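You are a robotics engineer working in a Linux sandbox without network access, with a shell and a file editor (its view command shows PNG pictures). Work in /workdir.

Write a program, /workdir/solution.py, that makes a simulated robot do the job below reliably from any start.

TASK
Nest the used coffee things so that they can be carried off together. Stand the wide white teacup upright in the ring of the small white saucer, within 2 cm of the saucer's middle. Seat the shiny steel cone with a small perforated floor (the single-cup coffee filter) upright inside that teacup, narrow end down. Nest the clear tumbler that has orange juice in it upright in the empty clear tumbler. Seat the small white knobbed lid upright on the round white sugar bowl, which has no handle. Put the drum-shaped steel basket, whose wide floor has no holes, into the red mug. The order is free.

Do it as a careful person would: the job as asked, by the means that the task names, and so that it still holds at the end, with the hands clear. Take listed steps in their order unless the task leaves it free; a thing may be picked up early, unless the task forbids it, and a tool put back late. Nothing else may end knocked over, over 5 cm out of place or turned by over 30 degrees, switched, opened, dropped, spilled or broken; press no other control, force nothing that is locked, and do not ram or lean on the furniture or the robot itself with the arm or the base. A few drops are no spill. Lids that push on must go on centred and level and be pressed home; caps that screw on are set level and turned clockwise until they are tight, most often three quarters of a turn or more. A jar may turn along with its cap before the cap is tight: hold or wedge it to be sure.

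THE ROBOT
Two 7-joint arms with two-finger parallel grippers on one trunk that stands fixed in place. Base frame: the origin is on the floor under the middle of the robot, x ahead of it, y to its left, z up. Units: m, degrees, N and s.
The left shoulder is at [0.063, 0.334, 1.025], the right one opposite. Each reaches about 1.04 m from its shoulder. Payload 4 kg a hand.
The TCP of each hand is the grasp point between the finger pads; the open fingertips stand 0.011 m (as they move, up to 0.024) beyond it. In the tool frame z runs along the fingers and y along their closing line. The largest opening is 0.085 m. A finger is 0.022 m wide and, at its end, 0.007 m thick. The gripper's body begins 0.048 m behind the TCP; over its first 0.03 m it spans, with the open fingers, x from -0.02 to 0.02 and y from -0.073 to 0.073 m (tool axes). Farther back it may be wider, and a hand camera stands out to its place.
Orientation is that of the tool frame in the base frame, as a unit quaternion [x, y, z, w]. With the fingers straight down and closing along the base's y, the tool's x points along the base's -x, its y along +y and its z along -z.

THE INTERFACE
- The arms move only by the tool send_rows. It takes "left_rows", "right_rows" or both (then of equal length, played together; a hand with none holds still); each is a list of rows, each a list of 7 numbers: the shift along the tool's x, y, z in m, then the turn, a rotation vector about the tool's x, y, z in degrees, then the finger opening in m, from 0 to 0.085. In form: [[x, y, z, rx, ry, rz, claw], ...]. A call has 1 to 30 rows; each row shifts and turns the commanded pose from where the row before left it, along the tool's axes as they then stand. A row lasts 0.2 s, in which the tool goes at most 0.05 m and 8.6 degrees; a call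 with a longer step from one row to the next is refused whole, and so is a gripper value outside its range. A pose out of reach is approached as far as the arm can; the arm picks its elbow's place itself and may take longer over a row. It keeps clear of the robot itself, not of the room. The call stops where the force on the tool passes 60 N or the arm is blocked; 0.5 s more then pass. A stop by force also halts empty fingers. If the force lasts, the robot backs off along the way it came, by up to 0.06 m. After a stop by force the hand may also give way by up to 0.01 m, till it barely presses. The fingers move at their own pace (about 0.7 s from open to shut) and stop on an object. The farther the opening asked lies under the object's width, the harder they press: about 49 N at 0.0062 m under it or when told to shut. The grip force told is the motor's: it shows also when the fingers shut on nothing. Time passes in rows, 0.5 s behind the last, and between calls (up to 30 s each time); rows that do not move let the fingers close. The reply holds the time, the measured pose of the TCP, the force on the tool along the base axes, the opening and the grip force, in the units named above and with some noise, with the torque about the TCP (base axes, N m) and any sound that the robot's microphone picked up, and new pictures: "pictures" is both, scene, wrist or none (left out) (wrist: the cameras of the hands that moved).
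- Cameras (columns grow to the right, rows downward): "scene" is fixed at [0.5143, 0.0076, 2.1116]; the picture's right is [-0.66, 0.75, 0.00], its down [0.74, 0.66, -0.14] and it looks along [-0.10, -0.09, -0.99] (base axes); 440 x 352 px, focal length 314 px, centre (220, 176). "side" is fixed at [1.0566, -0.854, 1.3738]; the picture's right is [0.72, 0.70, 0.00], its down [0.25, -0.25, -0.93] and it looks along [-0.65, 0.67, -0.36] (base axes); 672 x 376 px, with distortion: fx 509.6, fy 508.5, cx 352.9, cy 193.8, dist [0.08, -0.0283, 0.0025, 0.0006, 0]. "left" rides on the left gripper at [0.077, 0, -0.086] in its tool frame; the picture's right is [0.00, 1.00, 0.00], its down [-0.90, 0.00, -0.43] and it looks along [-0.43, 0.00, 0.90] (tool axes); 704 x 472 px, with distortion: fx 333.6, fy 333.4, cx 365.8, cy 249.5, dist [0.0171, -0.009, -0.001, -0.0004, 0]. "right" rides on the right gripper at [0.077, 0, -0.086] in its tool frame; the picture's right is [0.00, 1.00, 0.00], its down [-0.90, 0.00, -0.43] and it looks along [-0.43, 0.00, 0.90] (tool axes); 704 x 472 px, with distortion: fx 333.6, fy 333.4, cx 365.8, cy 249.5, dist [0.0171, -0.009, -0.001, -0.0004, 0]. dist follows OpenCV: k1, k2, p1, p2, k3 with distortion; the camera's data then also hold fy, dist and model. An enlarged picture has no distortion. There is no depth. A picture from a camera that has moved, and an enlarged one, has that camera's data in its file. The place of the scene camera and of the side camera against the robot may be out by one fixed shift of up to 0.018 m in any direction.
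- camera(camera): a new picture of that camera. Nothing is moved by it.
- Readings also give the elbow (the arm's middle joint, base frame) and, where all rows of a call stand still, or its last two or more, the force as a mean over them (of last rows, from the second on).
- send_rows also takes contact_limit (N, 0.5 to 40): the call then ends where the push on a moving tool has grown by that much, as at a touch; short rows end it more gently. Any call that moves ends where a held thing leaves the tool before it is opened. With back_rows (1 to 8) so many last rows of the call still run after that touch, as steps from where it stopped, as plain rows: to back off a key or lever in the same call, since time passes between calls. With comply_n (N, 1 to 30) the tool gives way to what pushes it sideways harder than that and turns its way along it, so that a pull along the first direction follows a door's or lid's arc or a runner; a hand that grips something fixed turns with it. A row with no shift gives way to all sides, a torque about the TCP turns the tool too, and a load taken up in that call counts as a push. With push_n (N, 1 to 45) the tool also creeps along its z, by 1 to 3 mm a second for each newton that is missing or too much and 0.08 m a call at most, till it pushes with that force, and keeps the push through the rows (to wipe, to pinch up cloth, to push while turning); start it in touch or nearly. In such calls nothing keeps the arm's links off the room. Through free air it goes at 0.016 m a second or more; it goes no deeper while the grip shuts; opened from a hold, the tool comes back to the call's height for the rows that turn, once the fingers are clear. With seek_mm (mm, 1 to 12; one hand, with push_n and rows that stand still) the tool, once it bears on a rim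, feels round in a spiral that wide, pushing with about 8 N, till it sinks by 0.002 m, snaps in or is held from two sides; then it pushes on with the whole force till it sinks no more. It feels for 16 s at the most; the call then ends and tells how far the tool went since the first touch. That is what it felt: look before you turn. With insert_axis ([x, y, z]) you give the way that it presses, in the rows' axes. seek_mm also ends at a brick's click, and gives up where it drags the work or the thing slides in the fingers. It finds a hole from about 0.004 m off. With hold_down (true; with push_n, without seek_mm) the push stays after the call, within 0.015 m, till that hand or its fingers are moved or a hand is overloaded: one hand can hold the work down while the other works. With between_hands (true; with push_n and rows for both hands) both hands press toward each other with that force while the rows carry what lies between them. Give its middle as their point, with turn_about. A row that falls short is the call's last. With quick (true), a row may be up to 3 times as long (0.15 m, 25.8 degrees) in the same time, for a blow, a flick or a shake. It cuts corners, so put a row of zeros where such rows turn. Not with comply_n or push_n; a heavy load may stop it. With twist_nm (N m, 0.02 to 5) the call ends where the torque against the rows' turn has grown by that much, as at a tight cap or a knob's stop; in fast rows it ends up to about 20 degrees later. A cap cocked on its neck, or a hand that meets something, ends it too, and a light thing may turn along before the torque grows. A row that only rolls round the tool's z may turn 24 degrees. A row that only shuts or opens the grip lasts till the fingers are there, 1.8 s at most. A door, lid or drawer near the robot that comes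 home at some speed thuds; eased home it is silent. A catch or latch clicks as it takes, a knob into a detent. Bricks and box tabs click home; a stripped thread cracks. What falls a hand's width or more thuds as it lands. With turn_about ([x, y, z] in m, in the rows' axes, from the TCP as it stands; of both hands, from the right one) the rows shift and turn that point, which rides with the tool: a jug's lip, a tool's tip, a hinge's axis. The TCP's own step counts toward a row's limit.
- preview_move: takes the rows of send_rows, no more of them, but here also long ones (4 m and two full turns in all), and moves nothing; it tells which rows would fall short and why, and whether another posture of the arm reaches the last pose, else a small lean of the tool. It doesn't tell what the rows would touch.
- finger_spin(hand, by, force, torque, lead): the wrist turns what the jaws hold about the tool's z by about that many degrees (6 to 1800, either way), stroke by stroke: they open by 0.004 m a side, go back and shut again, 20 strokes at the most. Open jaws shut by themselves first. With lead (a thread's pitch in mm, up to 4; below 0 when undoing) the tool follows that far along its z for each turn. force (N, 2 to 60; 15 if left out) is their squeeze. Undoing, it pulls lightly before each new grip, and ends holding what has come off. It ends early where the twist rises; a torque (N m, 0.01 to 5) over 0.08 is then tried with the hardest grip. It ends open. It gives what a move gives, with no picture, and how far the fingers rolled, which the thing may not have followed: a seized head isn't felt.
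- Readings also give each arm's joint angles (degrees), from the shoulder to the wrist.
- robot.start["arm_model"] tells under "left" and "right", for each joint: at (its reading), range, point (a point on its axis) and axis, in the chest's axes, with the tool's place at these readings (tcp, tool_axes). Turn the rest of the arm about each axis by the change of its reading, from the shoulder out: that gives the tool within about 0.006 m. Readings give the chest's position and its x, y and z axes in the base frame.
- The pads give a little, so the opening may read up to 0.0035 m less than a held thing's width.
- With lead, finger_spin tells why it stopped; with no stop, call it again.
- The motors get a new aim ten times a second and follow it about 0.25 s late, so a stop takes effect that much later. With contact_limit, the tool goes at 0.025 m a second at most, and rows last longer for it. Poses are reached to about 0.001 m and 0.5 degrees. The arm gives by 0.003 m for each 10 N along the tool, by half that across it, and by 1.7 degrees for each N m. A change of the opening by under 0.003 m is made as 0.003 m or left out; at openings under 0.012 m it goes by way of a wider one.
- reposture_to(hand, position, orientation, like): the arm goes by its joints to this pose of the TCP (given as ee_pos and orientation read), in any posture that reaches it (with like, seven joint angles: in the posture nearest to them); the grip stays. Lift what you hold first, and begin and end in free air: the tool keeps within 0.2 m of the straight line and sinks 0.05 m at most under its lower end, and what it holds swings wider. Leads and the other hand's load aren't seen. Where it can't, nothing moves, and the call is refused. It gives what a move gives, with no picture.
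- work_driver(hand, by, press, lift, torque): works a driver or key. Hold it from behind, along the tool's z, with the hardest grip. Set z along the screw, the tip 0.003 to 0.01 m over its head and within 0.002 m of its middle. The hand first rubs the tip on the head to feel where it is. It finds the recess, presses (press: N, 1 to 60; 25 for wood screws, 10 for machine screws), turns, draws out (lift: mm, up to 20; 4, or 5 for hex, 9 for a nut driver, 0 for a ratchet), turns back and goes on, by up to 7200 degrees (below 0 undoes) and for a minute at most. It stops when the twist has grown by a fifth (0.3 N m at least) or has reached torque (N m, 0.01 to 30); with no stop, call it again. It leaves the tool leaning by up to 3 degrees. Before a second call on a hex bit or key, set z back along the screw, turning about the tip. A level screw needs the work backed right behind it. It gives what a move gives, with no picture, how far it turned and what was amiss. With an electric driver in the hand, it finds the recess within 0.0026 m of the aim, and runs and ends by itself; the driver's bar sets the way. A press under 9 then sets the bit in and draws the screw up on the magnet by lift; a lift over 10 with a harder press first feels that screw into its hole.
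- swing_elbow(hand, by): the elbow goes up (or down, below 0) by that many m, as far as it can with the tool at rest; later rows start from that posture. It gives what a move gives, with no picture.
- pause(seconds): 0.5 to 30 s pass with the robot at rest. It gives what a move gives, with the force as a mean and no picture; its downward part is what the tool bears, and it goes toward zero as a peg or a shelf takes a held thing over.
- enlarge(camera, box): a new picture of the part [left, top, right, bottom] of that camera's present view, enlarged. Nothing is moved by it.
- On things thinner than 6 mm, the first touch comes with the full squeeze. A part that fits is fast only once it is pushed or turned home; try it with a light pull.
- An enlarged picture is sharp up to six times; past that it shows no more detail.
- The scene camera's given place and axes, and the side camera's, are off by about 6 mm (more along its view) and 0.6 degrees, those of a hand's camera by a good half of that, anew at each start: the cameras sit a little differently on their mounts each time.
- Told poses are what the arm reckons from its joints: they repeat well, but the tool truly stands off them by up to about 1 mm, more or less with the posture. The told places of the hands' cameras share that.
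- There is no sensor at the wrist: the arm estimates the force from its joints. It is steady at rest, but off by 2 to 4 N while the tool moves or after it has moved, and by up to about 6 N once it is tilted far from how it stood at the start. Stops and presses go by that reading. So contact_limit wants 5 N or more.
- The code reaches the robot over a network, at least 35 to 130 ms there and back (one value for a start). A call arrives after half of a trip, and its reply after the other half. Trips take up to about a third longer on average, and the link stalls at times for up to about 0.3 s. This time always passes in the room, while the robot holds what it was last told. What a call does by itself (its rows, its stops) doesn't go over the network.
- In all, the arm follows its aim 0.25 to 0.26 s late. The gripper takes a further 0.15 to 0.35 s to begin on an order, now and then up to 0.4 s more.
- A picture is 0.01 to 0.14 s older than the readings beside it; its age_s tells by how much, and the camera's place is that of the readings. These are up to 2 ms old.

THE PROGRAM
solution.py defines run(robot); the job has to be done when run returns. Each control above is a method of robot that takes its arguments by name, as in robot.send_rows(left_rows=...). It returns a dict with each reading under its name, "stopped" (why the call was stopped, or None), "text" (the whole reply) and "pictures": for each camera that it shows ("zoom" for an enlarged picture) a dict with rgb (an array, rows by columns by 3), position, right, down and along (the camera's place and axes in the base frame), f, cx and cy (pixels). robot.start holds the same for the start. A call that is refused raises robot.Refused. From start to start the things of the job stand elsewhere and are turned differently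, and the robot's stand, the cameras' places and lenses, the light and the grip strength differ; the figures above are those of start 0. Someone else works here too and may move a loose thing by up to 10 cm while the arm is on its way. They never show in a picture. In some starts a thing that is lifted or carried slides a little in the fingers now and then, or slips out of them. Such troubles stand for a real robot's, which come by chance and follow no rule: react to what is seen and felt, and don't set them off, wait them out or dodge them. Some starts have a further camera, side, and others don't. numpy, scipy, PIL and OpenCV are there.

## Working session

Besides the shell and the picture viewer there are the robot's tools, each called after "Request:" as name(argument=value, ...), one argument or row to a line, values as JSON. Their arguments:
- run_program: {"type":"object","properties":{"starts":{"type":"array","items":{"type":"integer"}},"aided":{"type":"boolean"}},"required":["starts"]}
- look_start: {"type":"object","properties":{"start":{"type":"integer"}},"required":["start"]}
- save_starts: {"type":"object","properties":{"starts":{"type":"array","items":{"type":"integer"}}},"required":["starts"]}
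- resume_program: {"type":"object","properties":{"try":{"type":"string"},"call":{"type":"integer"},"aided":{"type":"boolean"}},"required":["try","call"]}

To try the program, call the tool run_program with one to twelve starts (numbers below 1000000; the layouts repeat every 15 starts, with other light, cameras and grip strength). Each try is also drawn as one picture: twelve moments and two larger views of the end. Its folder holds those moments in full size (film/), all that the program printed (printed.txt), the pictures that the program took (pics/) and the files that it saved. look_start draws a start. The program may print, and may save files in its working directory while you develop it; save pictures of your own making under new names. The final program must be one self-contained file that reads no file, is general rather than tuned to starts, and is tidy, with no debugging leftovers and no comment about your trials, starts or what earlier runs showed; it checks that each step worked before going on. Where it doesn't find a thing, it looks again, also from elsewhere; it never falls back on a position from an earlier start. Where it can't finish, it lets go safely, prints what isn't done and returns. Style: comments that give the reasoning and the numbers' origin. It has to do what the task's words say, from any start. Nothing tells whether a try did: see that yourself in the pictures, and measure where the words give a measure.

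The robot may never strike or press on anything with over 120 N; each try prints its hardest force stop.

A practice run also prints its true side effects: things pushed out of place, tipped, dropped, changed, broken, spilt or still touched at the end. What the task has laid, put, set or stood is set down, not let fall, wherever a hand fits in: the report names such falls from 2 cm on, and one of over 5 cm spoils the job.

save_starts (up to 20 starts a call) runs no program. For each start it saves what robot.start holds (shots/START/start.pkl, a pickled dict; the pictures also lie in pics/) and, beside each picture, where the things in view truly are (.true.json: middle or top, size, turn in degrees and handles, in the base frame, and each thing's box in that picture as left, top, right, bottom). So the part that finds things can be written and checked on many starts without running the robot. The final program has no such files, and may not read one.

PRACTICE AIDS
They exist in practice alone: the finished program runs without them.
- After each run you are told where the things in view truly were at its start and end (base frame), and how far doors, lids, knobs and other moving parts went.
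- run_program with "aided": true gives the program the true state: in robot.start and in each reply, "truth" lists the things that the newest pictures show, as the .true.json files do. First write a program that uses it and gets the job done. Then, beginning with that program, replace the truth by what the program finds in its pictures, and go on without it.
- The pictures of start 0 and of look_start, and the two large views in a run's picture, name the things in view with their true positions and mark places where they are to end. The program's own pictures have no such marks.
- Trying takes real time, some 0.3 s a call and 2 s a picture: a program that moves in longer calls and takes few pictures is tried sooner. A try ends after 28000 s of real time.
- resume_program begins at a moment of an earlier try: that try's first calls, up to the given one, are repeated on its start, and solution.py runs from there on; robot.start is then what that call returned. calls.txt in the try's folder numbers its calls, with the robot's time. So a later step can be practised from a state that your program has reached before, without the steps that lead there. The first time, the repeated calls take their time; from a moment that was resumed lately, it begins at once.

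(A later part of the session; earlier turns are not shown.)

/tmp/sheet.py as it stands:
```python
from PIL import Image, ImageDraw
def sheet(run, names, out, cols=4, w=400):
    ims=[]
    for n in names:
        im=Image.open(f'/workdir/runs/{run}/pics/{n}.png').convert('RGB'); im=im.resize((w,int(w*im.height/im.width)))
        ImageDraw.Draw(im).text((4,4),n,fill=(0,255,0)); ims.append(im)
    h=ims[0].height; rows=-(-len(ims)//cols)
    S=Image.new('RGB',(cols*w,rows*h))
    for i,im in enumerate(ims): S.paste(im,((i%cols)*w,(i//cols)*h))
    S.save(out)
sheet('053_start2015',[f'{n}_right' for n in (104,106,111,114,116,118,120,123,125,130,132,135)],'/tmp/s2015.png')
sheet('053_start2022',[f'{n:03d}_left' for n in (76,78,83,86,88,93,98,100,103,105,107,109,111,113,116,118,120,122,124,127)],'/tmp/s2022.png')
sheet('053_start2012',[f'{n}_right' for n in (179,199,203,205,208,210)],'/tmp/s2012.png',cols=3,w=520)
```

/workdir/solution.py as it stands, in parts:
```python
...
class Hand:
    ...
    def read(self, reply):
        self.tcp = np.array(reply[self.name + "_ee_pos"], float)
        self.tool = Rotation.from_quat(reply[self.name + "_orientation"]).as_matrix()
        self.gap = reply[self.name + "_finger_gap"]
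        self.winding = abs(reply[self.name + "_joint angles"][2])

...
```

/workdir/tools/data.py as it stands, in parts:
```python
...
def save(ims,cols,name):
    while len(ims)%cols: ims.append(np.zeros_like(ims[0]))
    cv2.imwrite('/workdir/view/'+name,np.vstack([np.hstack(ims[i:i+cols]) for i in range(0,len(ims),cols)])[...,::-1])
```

Request:
run_program(
  starts=[4005,4006,4007,4008,4009,4011,4012,4013,4014,4016,4017,4018],
  aided=false,
)

```text
start 4005: the program ran to its end; ended at 289 s after 177 calls; force stops 0; side effects: none; picture: runs/062_start4005/film.png
truly, at the start (base frame, m): teacup middle [0.485, 0.399, 0.941], turned -90.0 degrees; saucer middle [0.645, 0.253, 0.92], turned -50.0 degrees; single filter basket middle [0.48, 0.199, 0.923], turned -100.0 degrees; teacup top [0.485, 0.411, 0.917], turned -90.0 degrees; sugar bowl lid middle [0.481, -0.026, 0.928], turned 36.0 degrees; sugar bowl middle [0.634, 0.049, 0.942], turned 65.0 degrees; tumbler middle [0.555, -0.194, 0.956], turned 64.0 degrees; tumbler middle [0.481, -0.442, 0.956], turned -146.0 degrees; blind filter basket middle [0.643, -0.087, 0.922], turned -84.0 degrees; mug middle [0.55, -0.573, 0.957], turned -174.0 degrees
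truly, at the end (base frame, m): teacup middle [0.643, 0.242, 0.947], turned -103.0 degrees; saucer middle [0.645, 0.253, 0.92], turned -50.0 degrees; single filter basket middle [0.647, 0.254, 0.936], turned -100.0 degrees; teacup top [0.646, 0.254, 0.923], turned -103.0 degrees; sugar bowl lid middle [0.634, 0.048, 0.986], turned 36.0 degrees; sugar bowl middle [0.634, 0.049, 0.942], turned 65.0 degrees; tumbler middle [0.481, -0.441, 1.03], turned 56.0 degrees; tumbler middle [0.481, -0.441, 0.956], turned -145.0 degrees; blind filter basket middle [0.568, -0.571, 0.966], turned -114.0 degrees; mug middle [0.55, -0.573, 0.957], turned -174.0 degrees
truly, parts that move: power button slides from 0 (shut) to 2 (open) mm: -0 at the start, -0 to -0 on the way, -0 at the end; one-cup button slides from 0 (shut) to 2 (open) mm: -0 at the start, -0 to -0 on the way, -0 at the end; two-cup button slides from 0 (shut) to 2 (open) mm: -0 at the start, -0 to -0 on the way, -0 at the end; hot water button slides from 0 (shut) to 2 (open) mm: -0 at the start, -0 to -0 on the way, -0 at the end; grind size dial turns from 0 (shut) to 120 (open) degrees: 60 at the start, 60 to 60 on the way, 60 at the end; steam knob turns from 0 (shut) to 90 (open) degrees: 0 at the start, 0 to 0 on the way, 0 at the end; top drawer slides from 0 (shut) to 475 (open) mm: 0 at the start, 0 to 0 on the way, 0 at the end; kitchen scale tare button slides from 0 (shut) to 2 (open) mm: -0 at the start, -0 to -0 on the way, -0 at the end

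start 4006: the program ran to its end; ended at 273 s after 174 calls; force stops 0; side effects: none; picture: runs/062_start4006/film.png
truly, at the start (base frame, m): teacup middle [0.473, 0.188, 0.941], turned -90.0 degrees; saucer middle [0.654, 0.212, 0.92], turned 103.0 degrees; single filter basket middle [0.557, 0.039, 0.923], turned -105.0 degrees; teacup top [0.473, 0.2, 0.917], turned -90.0 degrees; sugar bowl lid middle [0.51, -0.084, 0.928], turned 13.0 degrees; sugar bowl middle [0.662, -0.07, 0.942], turned -175.0 degrees; tumbler middle [0.476, -0.23, 0.956], turned -169.0 degrees; tumbler middle [0.586, -0.554, 0.956], turned 171.0 degrees; blind filter basket middle [0.668, -0.179, 0.922], turned -117.0 degrees; mug middle [0.683, -0.319, 0.957], turned 42.0 degrees
truly, at the end (base frame, m): teacup middle [0.655, 0.201, 0.947], turned -92.0 degrees; saucer middle [0.654, 0.212, 0.92], turned 103.0 degrees; single filter basket middle [0.656, 0.212, 0.936], turned -90.0 degrees; teacup top [0.656, 0.213, 0.923], turned -92.0 degrees; sugar bowl lid middle [0.663, -0.07, 0.986], turned 13.0 degrees; sugar bowl middle [0.662, -0.07, 0.942], turned -175.0 degrees; tumbler middle [0.586, -0.554, 1.03], turned 176.0 degrees; tumbler middle [0.586, -0.554, 0.956], turned 171.0 degrees; blind filter basket middle [0.669, -0.334, 0.935], turned -68.0 degrees; mug middle [0.683, -0.319, 0.957], turned 42.0 degrees
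truly, parts that move: power button slides from 0 (shut) to 2 (open) mm: -0 at the start, -0 to -0 on the way, -0 at the end; one-cup button slides from 0 (shut) to 2 (open) mm: -0 at the start, -0 to -0 on the way, -0 at the end; two-cup button slides from 0 (shut) to 2 (open) mm: -0 at the start, -0 to -0 on the way, -0 at the end; hot water button slides from 0 (shut) to 2 (open) mm: -0 at the start, -0 to -0 on the way, -0 at the end; kitchen scale tare button slides from 0 (shut) to 2 (open) mm: -0 at the start, -0 to -0 on the way, -0 at the end; steam wand turns from 0 (shut) to 38 (open) degrees: -0 at the start, -0 to -0 on the way, -0 at the end; steam knob turns from 0 (shut) to 90 (open) degrees: 0 at the start, 0 to 0 on the way, 0 at the end

start 4007: the program ran to its end; ended at 284 s after 185 calls; force stops 0; side effects: none; picture: runs/062_start4007/film.png
truly, at the start (base frame, m): teacup middle [0.375, 0.248, 0.941], turned -90.0 degrees; saucer middle [0.522, 0.191, 0.92], turned 0.0 degrees; single filter basket middle [0.388, 0.072, 0.923], turned -169.0 degrees; teacup top [0.375, 0.26, 0.917], turned -90.0 degrees; sugar bowl lid middle [0.41, -0.07, 0.928], turned -90.0 degrees; sugar bowl middle [0.547, -0.008, 0.942], turned -71.0 degrees; tumbler middle [0.477, -0.186, 0.956], turned 99.0 degrees; tumbler middle [0.457, -0.319, 0.956], turned -105.0 degrees; blind filter basket middle [0.57, -0.25, 0.922], turned -90.0 degrees; mug middle [0.493, -0.491, 0.957], turned -54.0 degrees
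truly, at the end (base frame, m): teacup middle [0.523, 0.179, 0.947], turned -90.0 degrees; saucer middle [0.522, 0.191, 0.92], turned 0.0 degrees; single filter basket middle [0.523, 0.191, 0.936], turned -168.0 degrees; teacup top [0.523, 0.191, 0.923], turned -90.0 degrees; sugar bowl lid middle [0.547, -0.008, 0.986], turned -70.0 degrees; sugar bowl middle [0.547, -0.008, 0.942], turned -71.0 degrees; tumbler middle [0.457, -0.319, 1.03], turned 101.0 degrees; tumbler middle [0.457, -0.319, 0.956], turned -105.0 degrees; blind filter basket middle [0.483, -0.476, 0.965], turned -90.0 degrees; mug middle [0.493, -0.491, 0.957], turned -54.0 degrees; grinder brush middle [0.627, 0.651, 0.92], turned -88.0 degrees; sponge middle [0.645, -0.67, 0.926]; teaspoon middle [0.645, 0.47, 0.917], turned -87.0 degrees; steel milk jug middle [0.71, -0.54, 0.965], turned 110.0 degrees
truly, parts that move: power button slides from 0 (shut) to 2 (open) mm: -0 at the start, -0 to -0 on the way, -0 at the end; one-cup button slides from 0 (shut) to 2 (open) mm: -0 at the start, -0 to -0 on the way, -0 at the end; grind size dial turns from 0 (shut) to 120 (open) degrees: 60 at the start, 60 to 60 on the way, 60 at the end; two-cup button slides from 0 (shut) to 2 (open) mm: -0 at the start, -0 to -0 on the way, -0 at the end; grind button slides from 0 (shut) to 2 (open) mm: -0 at the start, -0 to -0 on the way, -0 at the end; hot water button slides from 0 (shut) to 2 (open) mm: -0 at the start, -0 to -0 on the way, -0 at the end; kitchen scale tare button slides from 0 (shut) to 2 (open) mm: -0 at the start, -0 to -0 on the way, -0 at the end; steam knob turns from 0 (shut) to 90 (open) degrees: 0 at the start, 0 to 0 on the way, 0 at the end
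Setback: the lid is not where it was.

start 4008: the program ran to its end; ended at 268 s after 174 calls; force stops 0; side effects: none; picture: runs/062_start4008/film.png
truly, at the start (base frame, m): teacup middle [0.549, 0.385, 0.941], turned -90.0 degrees; saucer middle [0.572, 0.196, 0.92], turned -179.0 degrees; single filter basket middle [0.436, 0.122, 0.923], turned 163.0 degrees; teacup top [0.549, 0.397, 0.917], turned -90.0 degrees; sugar bowl lid middle [0.441, 0.01, 0.928], turned -55.0 degrees; sugar bowl middle [0.584, 0.03, 0.942], turned -126.0 degrees; tumbler middle [0.433, -0.182, 0.956], turned -66.0 degrees; tumbler middle [0.578, -0.377, 0.956], turned -139.0 degrees; blind filter basket middle [0.587, -0.176, 0.922], turned 151.0 degrees; mug middle [0.445, -0.437, 0.957], turned 103.0 degrees
truly, at the end (base frame, m): teacup middle [0.572, 0.183, 0.947], turned -90.0 degrees; saucer middle [0.572, 0.196, 0.92], turned -179.0 degrees; single filter basket middle [0.571, 0.195, 0.936], turned 165.0 degrees; teacup top [0.572, 0.195, 0.923], turned -90.0 degrees; sugar bowl lid middle [0.583, 0.03, 0.986], turned -55.0 degrees; sugar bowl middle [0.584, 0.03, 0.942], turned -126.0 degrees; tumbler middle [0.578, -0.377, 1.03], turned -83.0 degrees; tumbler middle [0.578, -0.377, 0.956], turned -139.0 degrees; blind filter basket middle [0.449, -0.454, 0.965], turned 135.0 degrees; mug middle [0.445, -0.437, 0.957], turned 103.0 degrees; sponge middle [0.695, -0.62, 0.926]
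truly, parts that move: power button slides from 0 (shut) to 2 (open) mm: -0 at the start, -0 to -0 on the way, -0 at the end; one-cup button slides from 0 (shut) to 2 (open) mm: -0 at the start, -0 to -0 on the way, -0 at the end; two-cup button slides from 0 (shut) to 2 (open) mm: -0 at the start, -0 to -0 on the way, -0 at the end; hot water button slides from 0 (shut) to 2 (open) mm: -0 at the start, -0 to -0 on the way, -0 at the end; grind size dial turns from 0 (shut) to 120 (open) degrees: 60 at the start, 60 to 60 on the way, 60 at the end; grind button slides from 0 (shut) to 2 (open) mm: -0 at the start, -0 to -0 on the way, -0 at the end; kitchen scale tare button slides from 0 (shut) to 2 (open) mm: -0 at the start, -0 to -0 on the way, -0 at the end; steam knob turns from 0 (shut) to 90 (open) degrees: 0 at the start, 0 to 0 on the way, 0 at the end

start 4009: the program ran to its end; ended at 278 s after 175 calls; force stops 0; side effects: none; picture: runs/062_start4009/film.png
truly, at the start (base frame, m): teacup middle [0.447, 0.538, 0.941], turned -90.0 degrees; saucer middle [0.669, 0.279, 0.92], turned -88.0 degrees; single filter basket middle [0.449, 0.158, 0.923], turned 78.0 degrees; teacup top [0.447, 0.55, 0.917], turned -90.0 degrees; sugar bowl lid middle [0.478, 0.044, 0.928], turned -144.0 degrees; sugar bowl middle [0.6, 0.03, 0.942], turned -90.0 degrees; tumbler middle [0.446, -0.113, 0.956], turned 73.0 degrees; tumbler middle [0.481, -0.452, 0.956], turned -17.0 degrees; blind filter basket middle [0.603, -0.088, 0.922], turned 113.0 degrees; mug middle [0.595, -0.29, 0.957], turned -155.0 degrees
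truly, at the end (base frame, m): teacup middle [0.665, 0.27, 0.947], turned -106.0 degrees; saucer middle [0.669, 0.279, 0.92], turned -89.0 degrees; single filter basket middle [0.669, 0.281, 0.936], turned 79.0 degrees; teacup top [0.669, 0.281, 0.923], turned -106.0 degrees; sugar bowl lid middle [0.6, 0.03, 0.986], turned -144.0 degrees; sugar bowl middle [0.6, 0.03, 0.942], turned -90.0 degrees; tumbler middle [0.481, -0.452, 1.03], turned 59.0 degrees; tumbler middle [0.481, -0.452, 0.956], turned -17.0 degrees; blind filter basket middle [0.61, -0.282, 0.965], turned 159.0 degrees; mug middle [0.595, -0.29, 0.957], turned -155.0 degrees; sponge middle [0.695, -0.57, 0.926]; teaspoon middle [0.695, 0.57, 0.917], turned -87.0 degrees
truly, parts that move: one-cup button slides from 0 (shut) to 2 (open) mm: -0 at the start, -0 to -0 on the way, -0 at the end; power button slides from 0 (shut) to 2 (open) mm: -0 at the start, -0 to -0 on the way, -0 at the end; two-cup button slides from 0 (shut) to 2 (open) mm: -0 at the start, -0 to -0 on the way, -0 at the end; hot water button slides from 0 (shut) to 2 (open) mm: -0 at the start, -0 to -0 on the way, -0 at the end; grind size dial turns from 0 (shut) to 120 (open) degrees: 60 at the start, 60 to 60 on the way, 60 at the end; kitchen scale tare button slides from 0 (shut) to 2 (open) mm: -0 at the start, -0 to -0 on the way, -0 at the end; steam knob turns from 0 (shut) to 90 (open) degrees: 0 at the start, 0 to 0 on the way, 0 at the end; grind button slides from 0 (shut) to 2 (open) mm: -0 at the start, -0 to -0 on the way, -0 at the end

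start 4011: the program ran to its end; ended at 283 s after 184 calls; force stops 0; side effects: none; picture: runs/062_start4011/film.png
truly, at the start (base frame, m): teacup middle [0.428, 0.287, 0.941], turned -90.0 degrees; saucer middle [0.58, 0.18, 0.92], turned -90.0 degrees; single filter basket middle [0.449, 0.059, 0.923], turned -79.0 degrees; teacup top [0.428, 0.299, 0.917], turned -90.0 degrees; sugar bowl lid middle [0.423, -0.077, 0.928], turned -170.0 degrees; sugar bowl middle [0.58, -0.04, 0.942], turned 5.0 degrees; tumbler middle [0.489, -0.219, 0.956], turned -173.0 degrees; tumbler middle [0.453, -0.47, 0.956], turned -74.0 degrees; blind filter basket middle [0.622, -0.158, 0.922], turned 95.0 degrees; mug middle [0.566, -0.619, 0.957], turned 71.0 degrees
truly, at the end (base frame, m): teacup middle [0.582, 0.169, 0.947], turned -91.0 degrees; saucer middle [0.58, 0.18, 0.92], turned -90.0 degrees; single filter basket middle [0.581, 0.181, 0.936], turned -77.0 degrees; teacup top [0.582, 0.181, 0.923], turned -91.0 degrees; sugar bowl lid middle [0.58, -0.039, 0.986], turned -170.0 degrees; sugar bowl middle [0.58, -0.04, 0.942], turned 5.0 degrees; tumbler middle [0.453, -0.47, 1.03], turned 174.0 degrees; tumbler middle [0.453, -0.47, 0.956], turned -74.0 degrees; blind filter basket middle [0.56, -0.636, 0.965], turned 111.0 degrees; mug middle [0.566, -0.619, 0.957], turned 71.0 degrees; grinder brush middle [0.677, 0.651, 0.92], turned -88.0 degrees; sponge middle [0.695, -0.67, 0.926]
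truly, parts that move: power button slides from 0 (shut) to 2 (open) mm: -0 at the start, -0 to -0 on the way, -0 at the end; one-cup button slides from 0 (shut) to 2 (open) mm: -0 at the start, -0 to -0 on the way, -0 at the end; two-cup button slides from 0 (shut) to 2 (open) mm: -0 at the start, -0 to -0 on the way, -0 at the end; hot water button slides from 0 (shut) to 2 (open) mm: -0 at the start, -0 to -0 on the way, -0 at the end; kitchen scale tare button slides from 0 (shut) to 2 (open) mm: -0 at the start, -0 to -0 on the way, -0 at the end; steam knob turns from 0 (shut) to 90 (open) degrees: 0 at the start, 0 to 0 on the way, 0 at the end; steam wand turns from 0 (shut) to 38 (open) degrees: -0 at the start, -0 to -0 on the way, -0 at the end
Setback: the teacup is not where it was.

start 4012: the program ran to its end; ended at 267 s after 176 calls; force stops 0; side effects: none; picture: runs/062_start4012/film.png
truly, at the start (base frame, m): teacup middle [0.455, 0.646, 0.941], turned -90.0 degrees; saucer middle [0.654, 0.388, 0.92], turned -172.0 degrees; single filter basket middle [0.602, 0.144, 0.923], turned -81.0 degrees; teacup top [0.455, 0.658, 0.917], turned -90.0 degrees; sugar bowl lid middle [0.436, 0.049, 0.928], turned -126.0 degrees; sugar bowl middle [0.567, 0.027, 0.942], turned 15.0 degrees; tumbler middle [0.46, -0.112, 0.956], turned -144.0 degrees; tumbler middle [0.437, -0.244, 0.956], turned -14.0 degrees; blind filter basket middle [0.609, -0.098, 0.922], turned 114.0 degrees; mug middle [0.506, -0.371, 0.957], turned -30.0 degrees
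truly, at the end (base frame, m): teacup middle [0.65, 0.38, 0.947], turned -110.0 degrees; saucer middle [0.654, 0.388, 0.92], turned -172.0 degrees; single filter basket middle [0.655, 0.392, 0.936], turned -66.0 degrees; teacup top [0.654, 0.391, 0.923], turned -110.0 degrees; sugar bowl lid middle [0.567, 0.026, 0.986], turned -131.0 degrees; sugar bowl middle [0.567, 0.027, 0.942], turned 15.0 degrees; tumbler middle [0.437, -0.244, 1.03], turned -139.0 degrees; tumbler middle [0.437, -0.244, 0.956], turned -13.0 degrees; blind filter basket middle [0.49, -0.362, 0.965], turned 129.0 degrees; mug middle [0.506, -0.371, 0.957], turned -30.0 degrees; sponge middle [0.695, -0.57, 0.926]; teaspoon middle [0.695, 0.57, 0.917], turned -87.0 degrees
truly, parts that move: one-cup button slides from 0 (shut) to 2 (open) mm: -0 at the start, -0 to -0 on the way, -0 at the end; power button slides from 0 (shut) to 2 (open) mm: -0 at the start, -0 to -0 on the way, -0 at the end; two-cup button slides from 0 (shut) to 2 (open) mm: -0 at the start, -0 to -0 on the way, -0 at the end; hot water button slides from 0 (shut) to 2 (open) mm: -0 at the start, -0 to -0 on the way, -0 at the end; kitchen scale tare button slides from 0 (shut) to 2 (open) mm: -0 at the start, -0 to -0 on the way, -0 at the end; steam knob turns from 0 (shut) to 90 (open) degrees: 0 at the start, 0 to 0 on the way, 0 at the end; steam wand turns from 0 (shut) to 38 (open) degrees: -0 at the start, -0 to -0 on the way, -0 at the end

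start 4013: the program ran to its end; ended at 297 s after 182 calls; force stops 0; side effects: none; picture: runs/062_start4013/film.png
truly, at the start (base frame, m): teacup middle [0.536, 0.519, 0.941], turned -90.0 degrees; saucer middle [0.58, 0.18, 0.92], turned -90.0 degrees; single filter basket middle [0.614, 0.041, 0.923], turned -49.0 degrees; teacup top [0.536, 0.531, 0.917], turned -90.0 degrees; sugar bowl lid middle [0.443, 0.032, 0.928], turned -89.0 degrees; sugar bowl middle [0.594, -0.123, 0.942], turned 4.0 degrees; tumbler middle [0.49, -0.188, 0.956], turned -179.0 degrees; tumbler middle [0.629, -0.404, 0.956], turned -150.0 degrees; blind filter basket middle [0.62, -0.239, 0.922], turned -2.0 degrees; mug middle [0.531, -0.555, 0.957], turned 33.0 degrees
truly, at the end (base frame, m): teacup middle [0.578, 0.169, 0.947], turned -103.0 degrees; saucer middle [0.58, 0.18, 0.92], turned -90.0 degrees; single filter basket middle [0.58, 0.18, 0.936], turned -50.0 degrees; teacup top [0.58, 0.181, 0.923], turned -103.0 degrees; sugar bowl lid middle [0.594, -0.123, 0.986], turned -85.0 degrees; sugar bowl middle [0.594, -0.123, 0.942], turned 4.0 degrees; tumbler middle [0.629, -0.403, 1.03], turned 158.0 degrees; tumbler middle [0.629, -0.403, 0.956], turned -152.0 degrees; blind filter basket middle [0.513, -0.564, 0.935], turned 28.0 degrees; mug middle [0.531, -0.555, 0.957], turned 33.0 degrees; grinder brush middle [0.677, 0.651, 0.92], turned -88.0 degrees; sponge middle [0.695, -0.67, 0.926]
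truly, parts that move: grind size dial turns from 0 (shut) to 120 (open) degrees: 60 at the start, 60 to 60 on the way, 60 at the end; hot water button slides from 0 (shut) to 2 (open) mm: -0 at the start, -0 to -0 on the way, -0 at the end; kitchen scale tare button slides from 0 (shut) to 2 (open) mm: -0 at the start, -0 to -0 on the way, -0 at the end; steam knob turns from 0 (shut) to 90 (open) degrees: 0 at the start, 0 to 0 on the way, 0 at the end; steam wand turns from 0 (shut) to 38 (open) degrees: -0 at the start, -0 to -0 on the way, -0 at the end

start 4014: the program ran to its end; ended at 272 s after 175 calls; force stops 0; side effects: none; picture: runs/062_start4014/film.png
truly, at the start (base frame, m): teacup middle [0.631, 0.483, 0.941], turned -90.0 degrees; saucer middle [0.506, 0.295, 0.92], turned 90.0 degrees; single filter basket middle [0.553, 0.086, 0.923], turned 147.0 degrees; teacup top [0.631, 0.495, 0.917], turned -90.0 degrees; sugar bowl lid middle [0.51, -0.02, 0.928], turned -90.0 degrees; sugar bowl middle [0.67, 0.043, 0.942], turned 3.0 degrees; tumbler middle [0.497, -0.129, 0.956], turned 117.0 degrees; tumbler middle [0.524, -0.485, 0.956], turned -161.0 degrees; blind filter basket middle [0.655, -0.145, 0.922], turned 147.0 degrees; mug middle [0.635, -0.333, 0.957], turned 4.0 degrees
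truly, at the end (base frame, m): teacup middle [0.502, 0.281, 0.947], turned -110.0 degrees; saucer middle [0.506, 0.295, 0.92], turned 90.0 degrees; single filter basket middle [0.506, 0.292, 0.936], turned 149.0 degrees; teacup top [0.506, 0.293, 0.923], turned -110.0 degrees; sugar bowl lid middle [0.67, 0.043, 0.986], turned -81.0 degrees; sugar bowl middle [0.67, 0.043, 0.942], turned 3.0 degrees; tumbler middle [0.524, -0.485, 1.03], turned 103.0 degrees; tumbler middle [0.524, -0.485, 0.956], turned -161.0 degrees; blind filter basket middle [0.617, -0.335, 0.965], turned 134.0 degrees; mug middle [0.635, -0.333, 0.957], turned 4.0 degrees
truly, parts that move: power button slides from 0 (shut) to 2 (open) mm: -0 at the start, -0 to -0 on the way, -0 at the end; one-cup button slides from 0 (shut) to 2 (open) mm: -0 at the start, -0 to -0 on the way, -0 at the end; two-cup button slides from 0 (shut) to 2 (open) mm: -0 at the start, -0 to -0 on the way, -0 at the end; hot water button slides from 0 (shut) to 2 (open) mm: -0 at the start, -0 to -0 on the way, -0 at the end; grind size dial turns from 0 (shut) to 120 (open) degrees: 60 at the start, 60 to 60 on the way, 60 at the end; steam knob turns from 0 (shut) to 90 (open) degrees: 0 at the start, 0 to 0 on the way, 0 at the end; kitchen scale tare button slides from 0 (shut) to 2 (open) mm: -0 at the start, -0 to -0 on the way, -0 at the end; top drawer slides from 0 (shut) to 475 (open) mm: 0 at the start, 0 to 0 on the way, 0 at the end

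start 4016: the program ran to its end; ended at 280 s after 176 calls; force stops 0; side effects: none; picture: runs/062_start4016/film.png
truly, at the start (base frame, m): teacup middle [0.445, 0.489, 0.941], turned -90.0 degrees; saucer middle [0.458, 0.301, 0.92], turned -82.0 degrees; single filter basket middle [0.569, 0.083, 0.923], turned -94.0 degrees; teacup top [0.445, 0.501, 0.917], turned -90.0 degrees; sugar bowl lid middle [0.451, -0.02, 0.928], turned -1.0 degrees; sugar bowl middle [0.455, 0.152, 0.942], turned -4.0 degrees; tumbler middle [0.455, -0.159, 0.956], turned 72.0 degrees; tumbler middle [0.441, -0.421, 0.956], turned -19.0 degrees; blind filter basket middle [0.618, -0.169, 0.922], turned -84.0 degrees; mug middle [0.586, -0.464, 0.957], turned 27.0 degrees
truly, at the end (base frame, m): teacup middle [0.456, 0.29, 0.947], turned -92.0 degrees; saucer middle [0.458, 0.301, 0.92], turned -82.0 degrees; single filter basket middle [0.456, 0.301, 0.936], turned -90.0 degrees; teacup top [0.457, 0.302, 0.923], turned -92.0 degrees; sugar bowl lid middle [0.455, 0.152, 0.986], turned 0.0 degrees; sugar bowl middle [0.455, 0.152, 0.942], turned -4.0 degrees; tumbler middle [0.441, -0.421, 1.03], turned 58.0 degrees; tumbler middle [0.441, -0.421, 0.956], turned -19.0 degrees; blind filter basket middle [0.567, -0.471, 0.935], turned -100.0 degrees; mug middle [0.586, -0.464, 0.957], turned 27.0 degrees; sponge middle [0.695, -0.62, 0.926]; teaspoon middle [0.695, 0.52, 0.917], turned -87.0 degrees; grinder brush middle [0.677, 0.701, 0.92], turned -88.0 degrees
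truly, parts that move: grind size dial turns from 0 (shut) to 120 (open) degrees: 60 at the start, 60 to 60 on the way, 60 at the end; steam knob turns from 0 (shut) to 90 (open) degrees: 0 at the start, 0 to 0 on the way, 0 at the end; kitchen scale tare button slides from 0 (shut) to 2 (open) mm: -0 at the start, -0 to -0 on the way, -0 at the end; steam wand turns from 0 (shut) to 38 (open) degrees: -0 at the start, -0 to -0 on the way, -0 at the end; top drawer slides from 0 (shut) to 475 (open) mm: 0 at the start, 0 to 0 on the way, 0 at the end

start 4017: the program ran to its end; ended at 276 s after 177 calls; force stops 0; side effects: none; picture: runs/062_start4017/film.png
truly, at the start (base frame, m): teacup middle [0.613, 0.372, 0.941], turned -90.0 degrees; saucer middle [0.737, 0.223, 0.92], turned -91.0 degrees; single filter basket middle [0.502, 0.141, 0.923], turned 131.0 degrees; teacup top [0.613, 0.384, 0.917], turned -90.0 degrees; sugar bowl lid middle [0.559, 0.0, 0.928], turned -111.0 degrees; sugar bowl middle [0.672, 0.018, 0.942], turned -179.0 degrees; tumbler middle [0.52, -0.138, 0.956], turned -127.0 degrees; tumbler middle [0.655, -0.394, 0.956], turned 166.0 degrees; blind filter basket middle [0.673, -0.151, 0.922], turned -80.0 degrees; mug middle [0.494, -0.415, 0.957], turned -173.0 degrees
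truly, at the end (base frame, m): teacup middle [0.738, 0.214, 0.947], turned -89.0 degrees; saucer middle [0.737, 0.223, 0.92], turned -91.0 degrees; single filter basket middle [0.739, 0.226, 0.936], turned 130.0 degrees; teacup top [0.738, 0.226, 0.923], turned -89.0 degrees; sugar bowl lid middle [0.673, 0.018, 0.986], turned -111.0 degrees; sugar bowl middle [0.672, 0.018, 0.942], turned -179.0 degrees; tumbler middle [0.655, -0.394, 1.03], turned -144.0 degrees; tumbler middle [0.655, -0.394, 0.956], turned 166.0 degrees; blind filter basket middle [0.513, -0.414, 0.965], turned -96.0 degrees; mug middle [0.495, -0.416, 0.957], turned -173.0 degrees
truly, parts that move: grind size dial turns from 0 (shut) to 120 (open) degrees: 60 at the start, 60 to 60 on the way, 60 at the end; steam knob turns from 0 (shut) to 90 (open) degrees: 0 at the start, 0 to 0 on the way, 0 at the end; kitchen scale tare button slides from 0 (shut) to 2 (open) mm: -0 at the start, -0 to -0 on the way, -0 at the end; steam wand turns from 0 (shut) to 38 (open) degrees: -0 at the start, -0 to -0 on the way, -0 at the end

start 4018: the program ran to its end; ended at 274 s after 174 calls; force stops 0; side effects: none; picture: runs/062_start4018/film.png
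truly, at the start (base frame, m): teacup middle [0.492, 0.46, 0.941], turned -90.0 degrees; saucer middle [0.58, 0.28, 0.92], turned -90.0 degrees; single filter basket middle [0.472, -0.011, 0.923], turned 105.0 degrees; teacup top [0.492, 0.472, 0.917], turned -90.0 degrees; sugar bowl lid middle [0.622, -0.07, 0.928], turned -99.0 degrees; sugar bowl middle [0.595, 0.054, 0.942], turned 25.0 degrees; tumbler middle [0.418, -0.131, 0.956], turned -90.0 degrees; tumbler middle [0.452, -0.239, 0.956], turned 83.0 degrees; blind filter basket middle [0.516, -0.137, 0.922], turned -22.0 degrees; mug middle [0.605, -0.39, 0.957], turned -75.0 degrees
truly, at the end (base frame, m): teacup middle [0.578, 0.268, 0.947], turned -103.0 degrees; saucer middle [0.58, 0.28, 0.92], turned -90.0 degrees; single filter basket middle [0.58, 0.28, 0.936], turned 90.0 degrees; teacup top [0.581, 0.28, 0.923], turned -103.0 degrees; sugar bowl lid middle [0.595, 0.053, 0.986], turned -102.0 degrees; sugar bowl middle [0.595, 0.054, 0.942], turned 25.0 degrees; tumbler middle [0.452, -0.238, 1.03], turned -89.0 degrees; tumbler middle [0.452, -0.238, 0.956], turned 83.0 degrees; blind filter basket middle [0.6, -0.373, 0.965], turned -38.0 degrees; mug middle [0.605, -0.39, 0.957], turned -75.0 degrees; sponge middle [0.695, -0.57, 0.926]; teaspoon middle [0.695, 0.57, 0.917], turned -87.0 degrees
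truly, parts that move: one-cup button slides from 0 (shut) to 2 (open) mm: -0 at the start, -0 to -0 on the way, -0 at the end; power button slides from 0 (shut) to 2 (open) mm: -0 at the start, -0 to -0 on the way, -0 at the end; two-cup button slides from 0 (shut) to 2 (open) mm: -0 at the start, -0 to -0 on the way, -0 at the end; hot water button slides from 0 (shut) to 2 (open) mm: -0 at the start, -0 to -0 on the way, -0 at the end; grind size dial turns from 0 (shut) to 120 (open) degrees: 60 at the start, 60 to 60 on the way, 60 at the end; kitchen scale tare button slides from 0 (shut) to 2 (open) mm: -0 at the start, -0 to -0 on the way, -0 at the end; steam knob turns from 0 (shut) to 90 (open) degrees: 0 at the start, 0 to 0 on the way, 0 at the end; steam wand turns from 0 (shut) to 38 (open) degrees: -0 at the start, -0 to -0 on the way, -0 at the end
```

```bash
cd /workdir && cmp solution.py runs/062_start4018/solution.py && echo "same file" && grep -cE "truth|open\(|pickle|_log|_show" solution.py; grep -l "Not done" runs/06[02]_*/printed.txt; python3 - <<'E'
import glob, os, json, numpy as np
exec(open('/tmp/sheet.py').read().split("sheet('053")[0])
def names(run): return [os.path.basename(p)[:-4] for p in sorted(glob.glob(f'runs/{run}/pics/*_left.png')+glob.glob(f'runs/{run}/pics/*_right.png'))]
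a=names('062_start4007'); b=names('062_start4011')
sheet('062_start4007',[a[i] for i in (30,31,32,33,34,35)]+[a[-6],a[-10]],'/tmp/a.png',cols=4,w=330)
sheet('062_start4011',[b[i] for i in (16,17,18,19,20,21)]+[b[-2],b[-8]],'/tmp/b.png',cols=4,w=330)
A,B=Image.open('/tmp/a.png'),Image.open('/tmp/b.png'); S=Image.new('RGB',(A.width,A.height+B.height)); S.paste(A,(0,0)); S.paste(B,(0,A.height)); S.save('/tmp/ab.png')
E
```

```text
same file
0
```

View /tmp/ab.png

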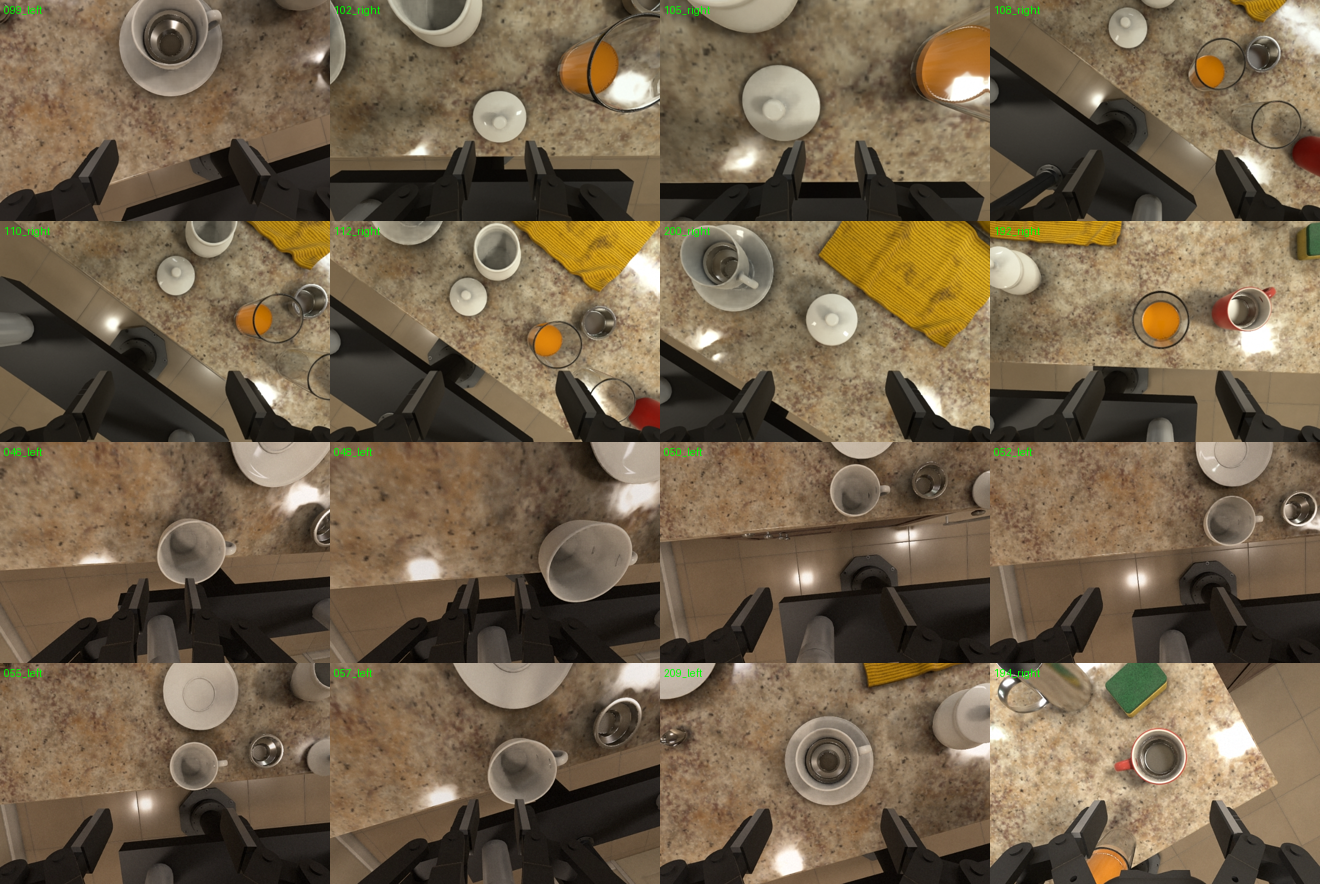

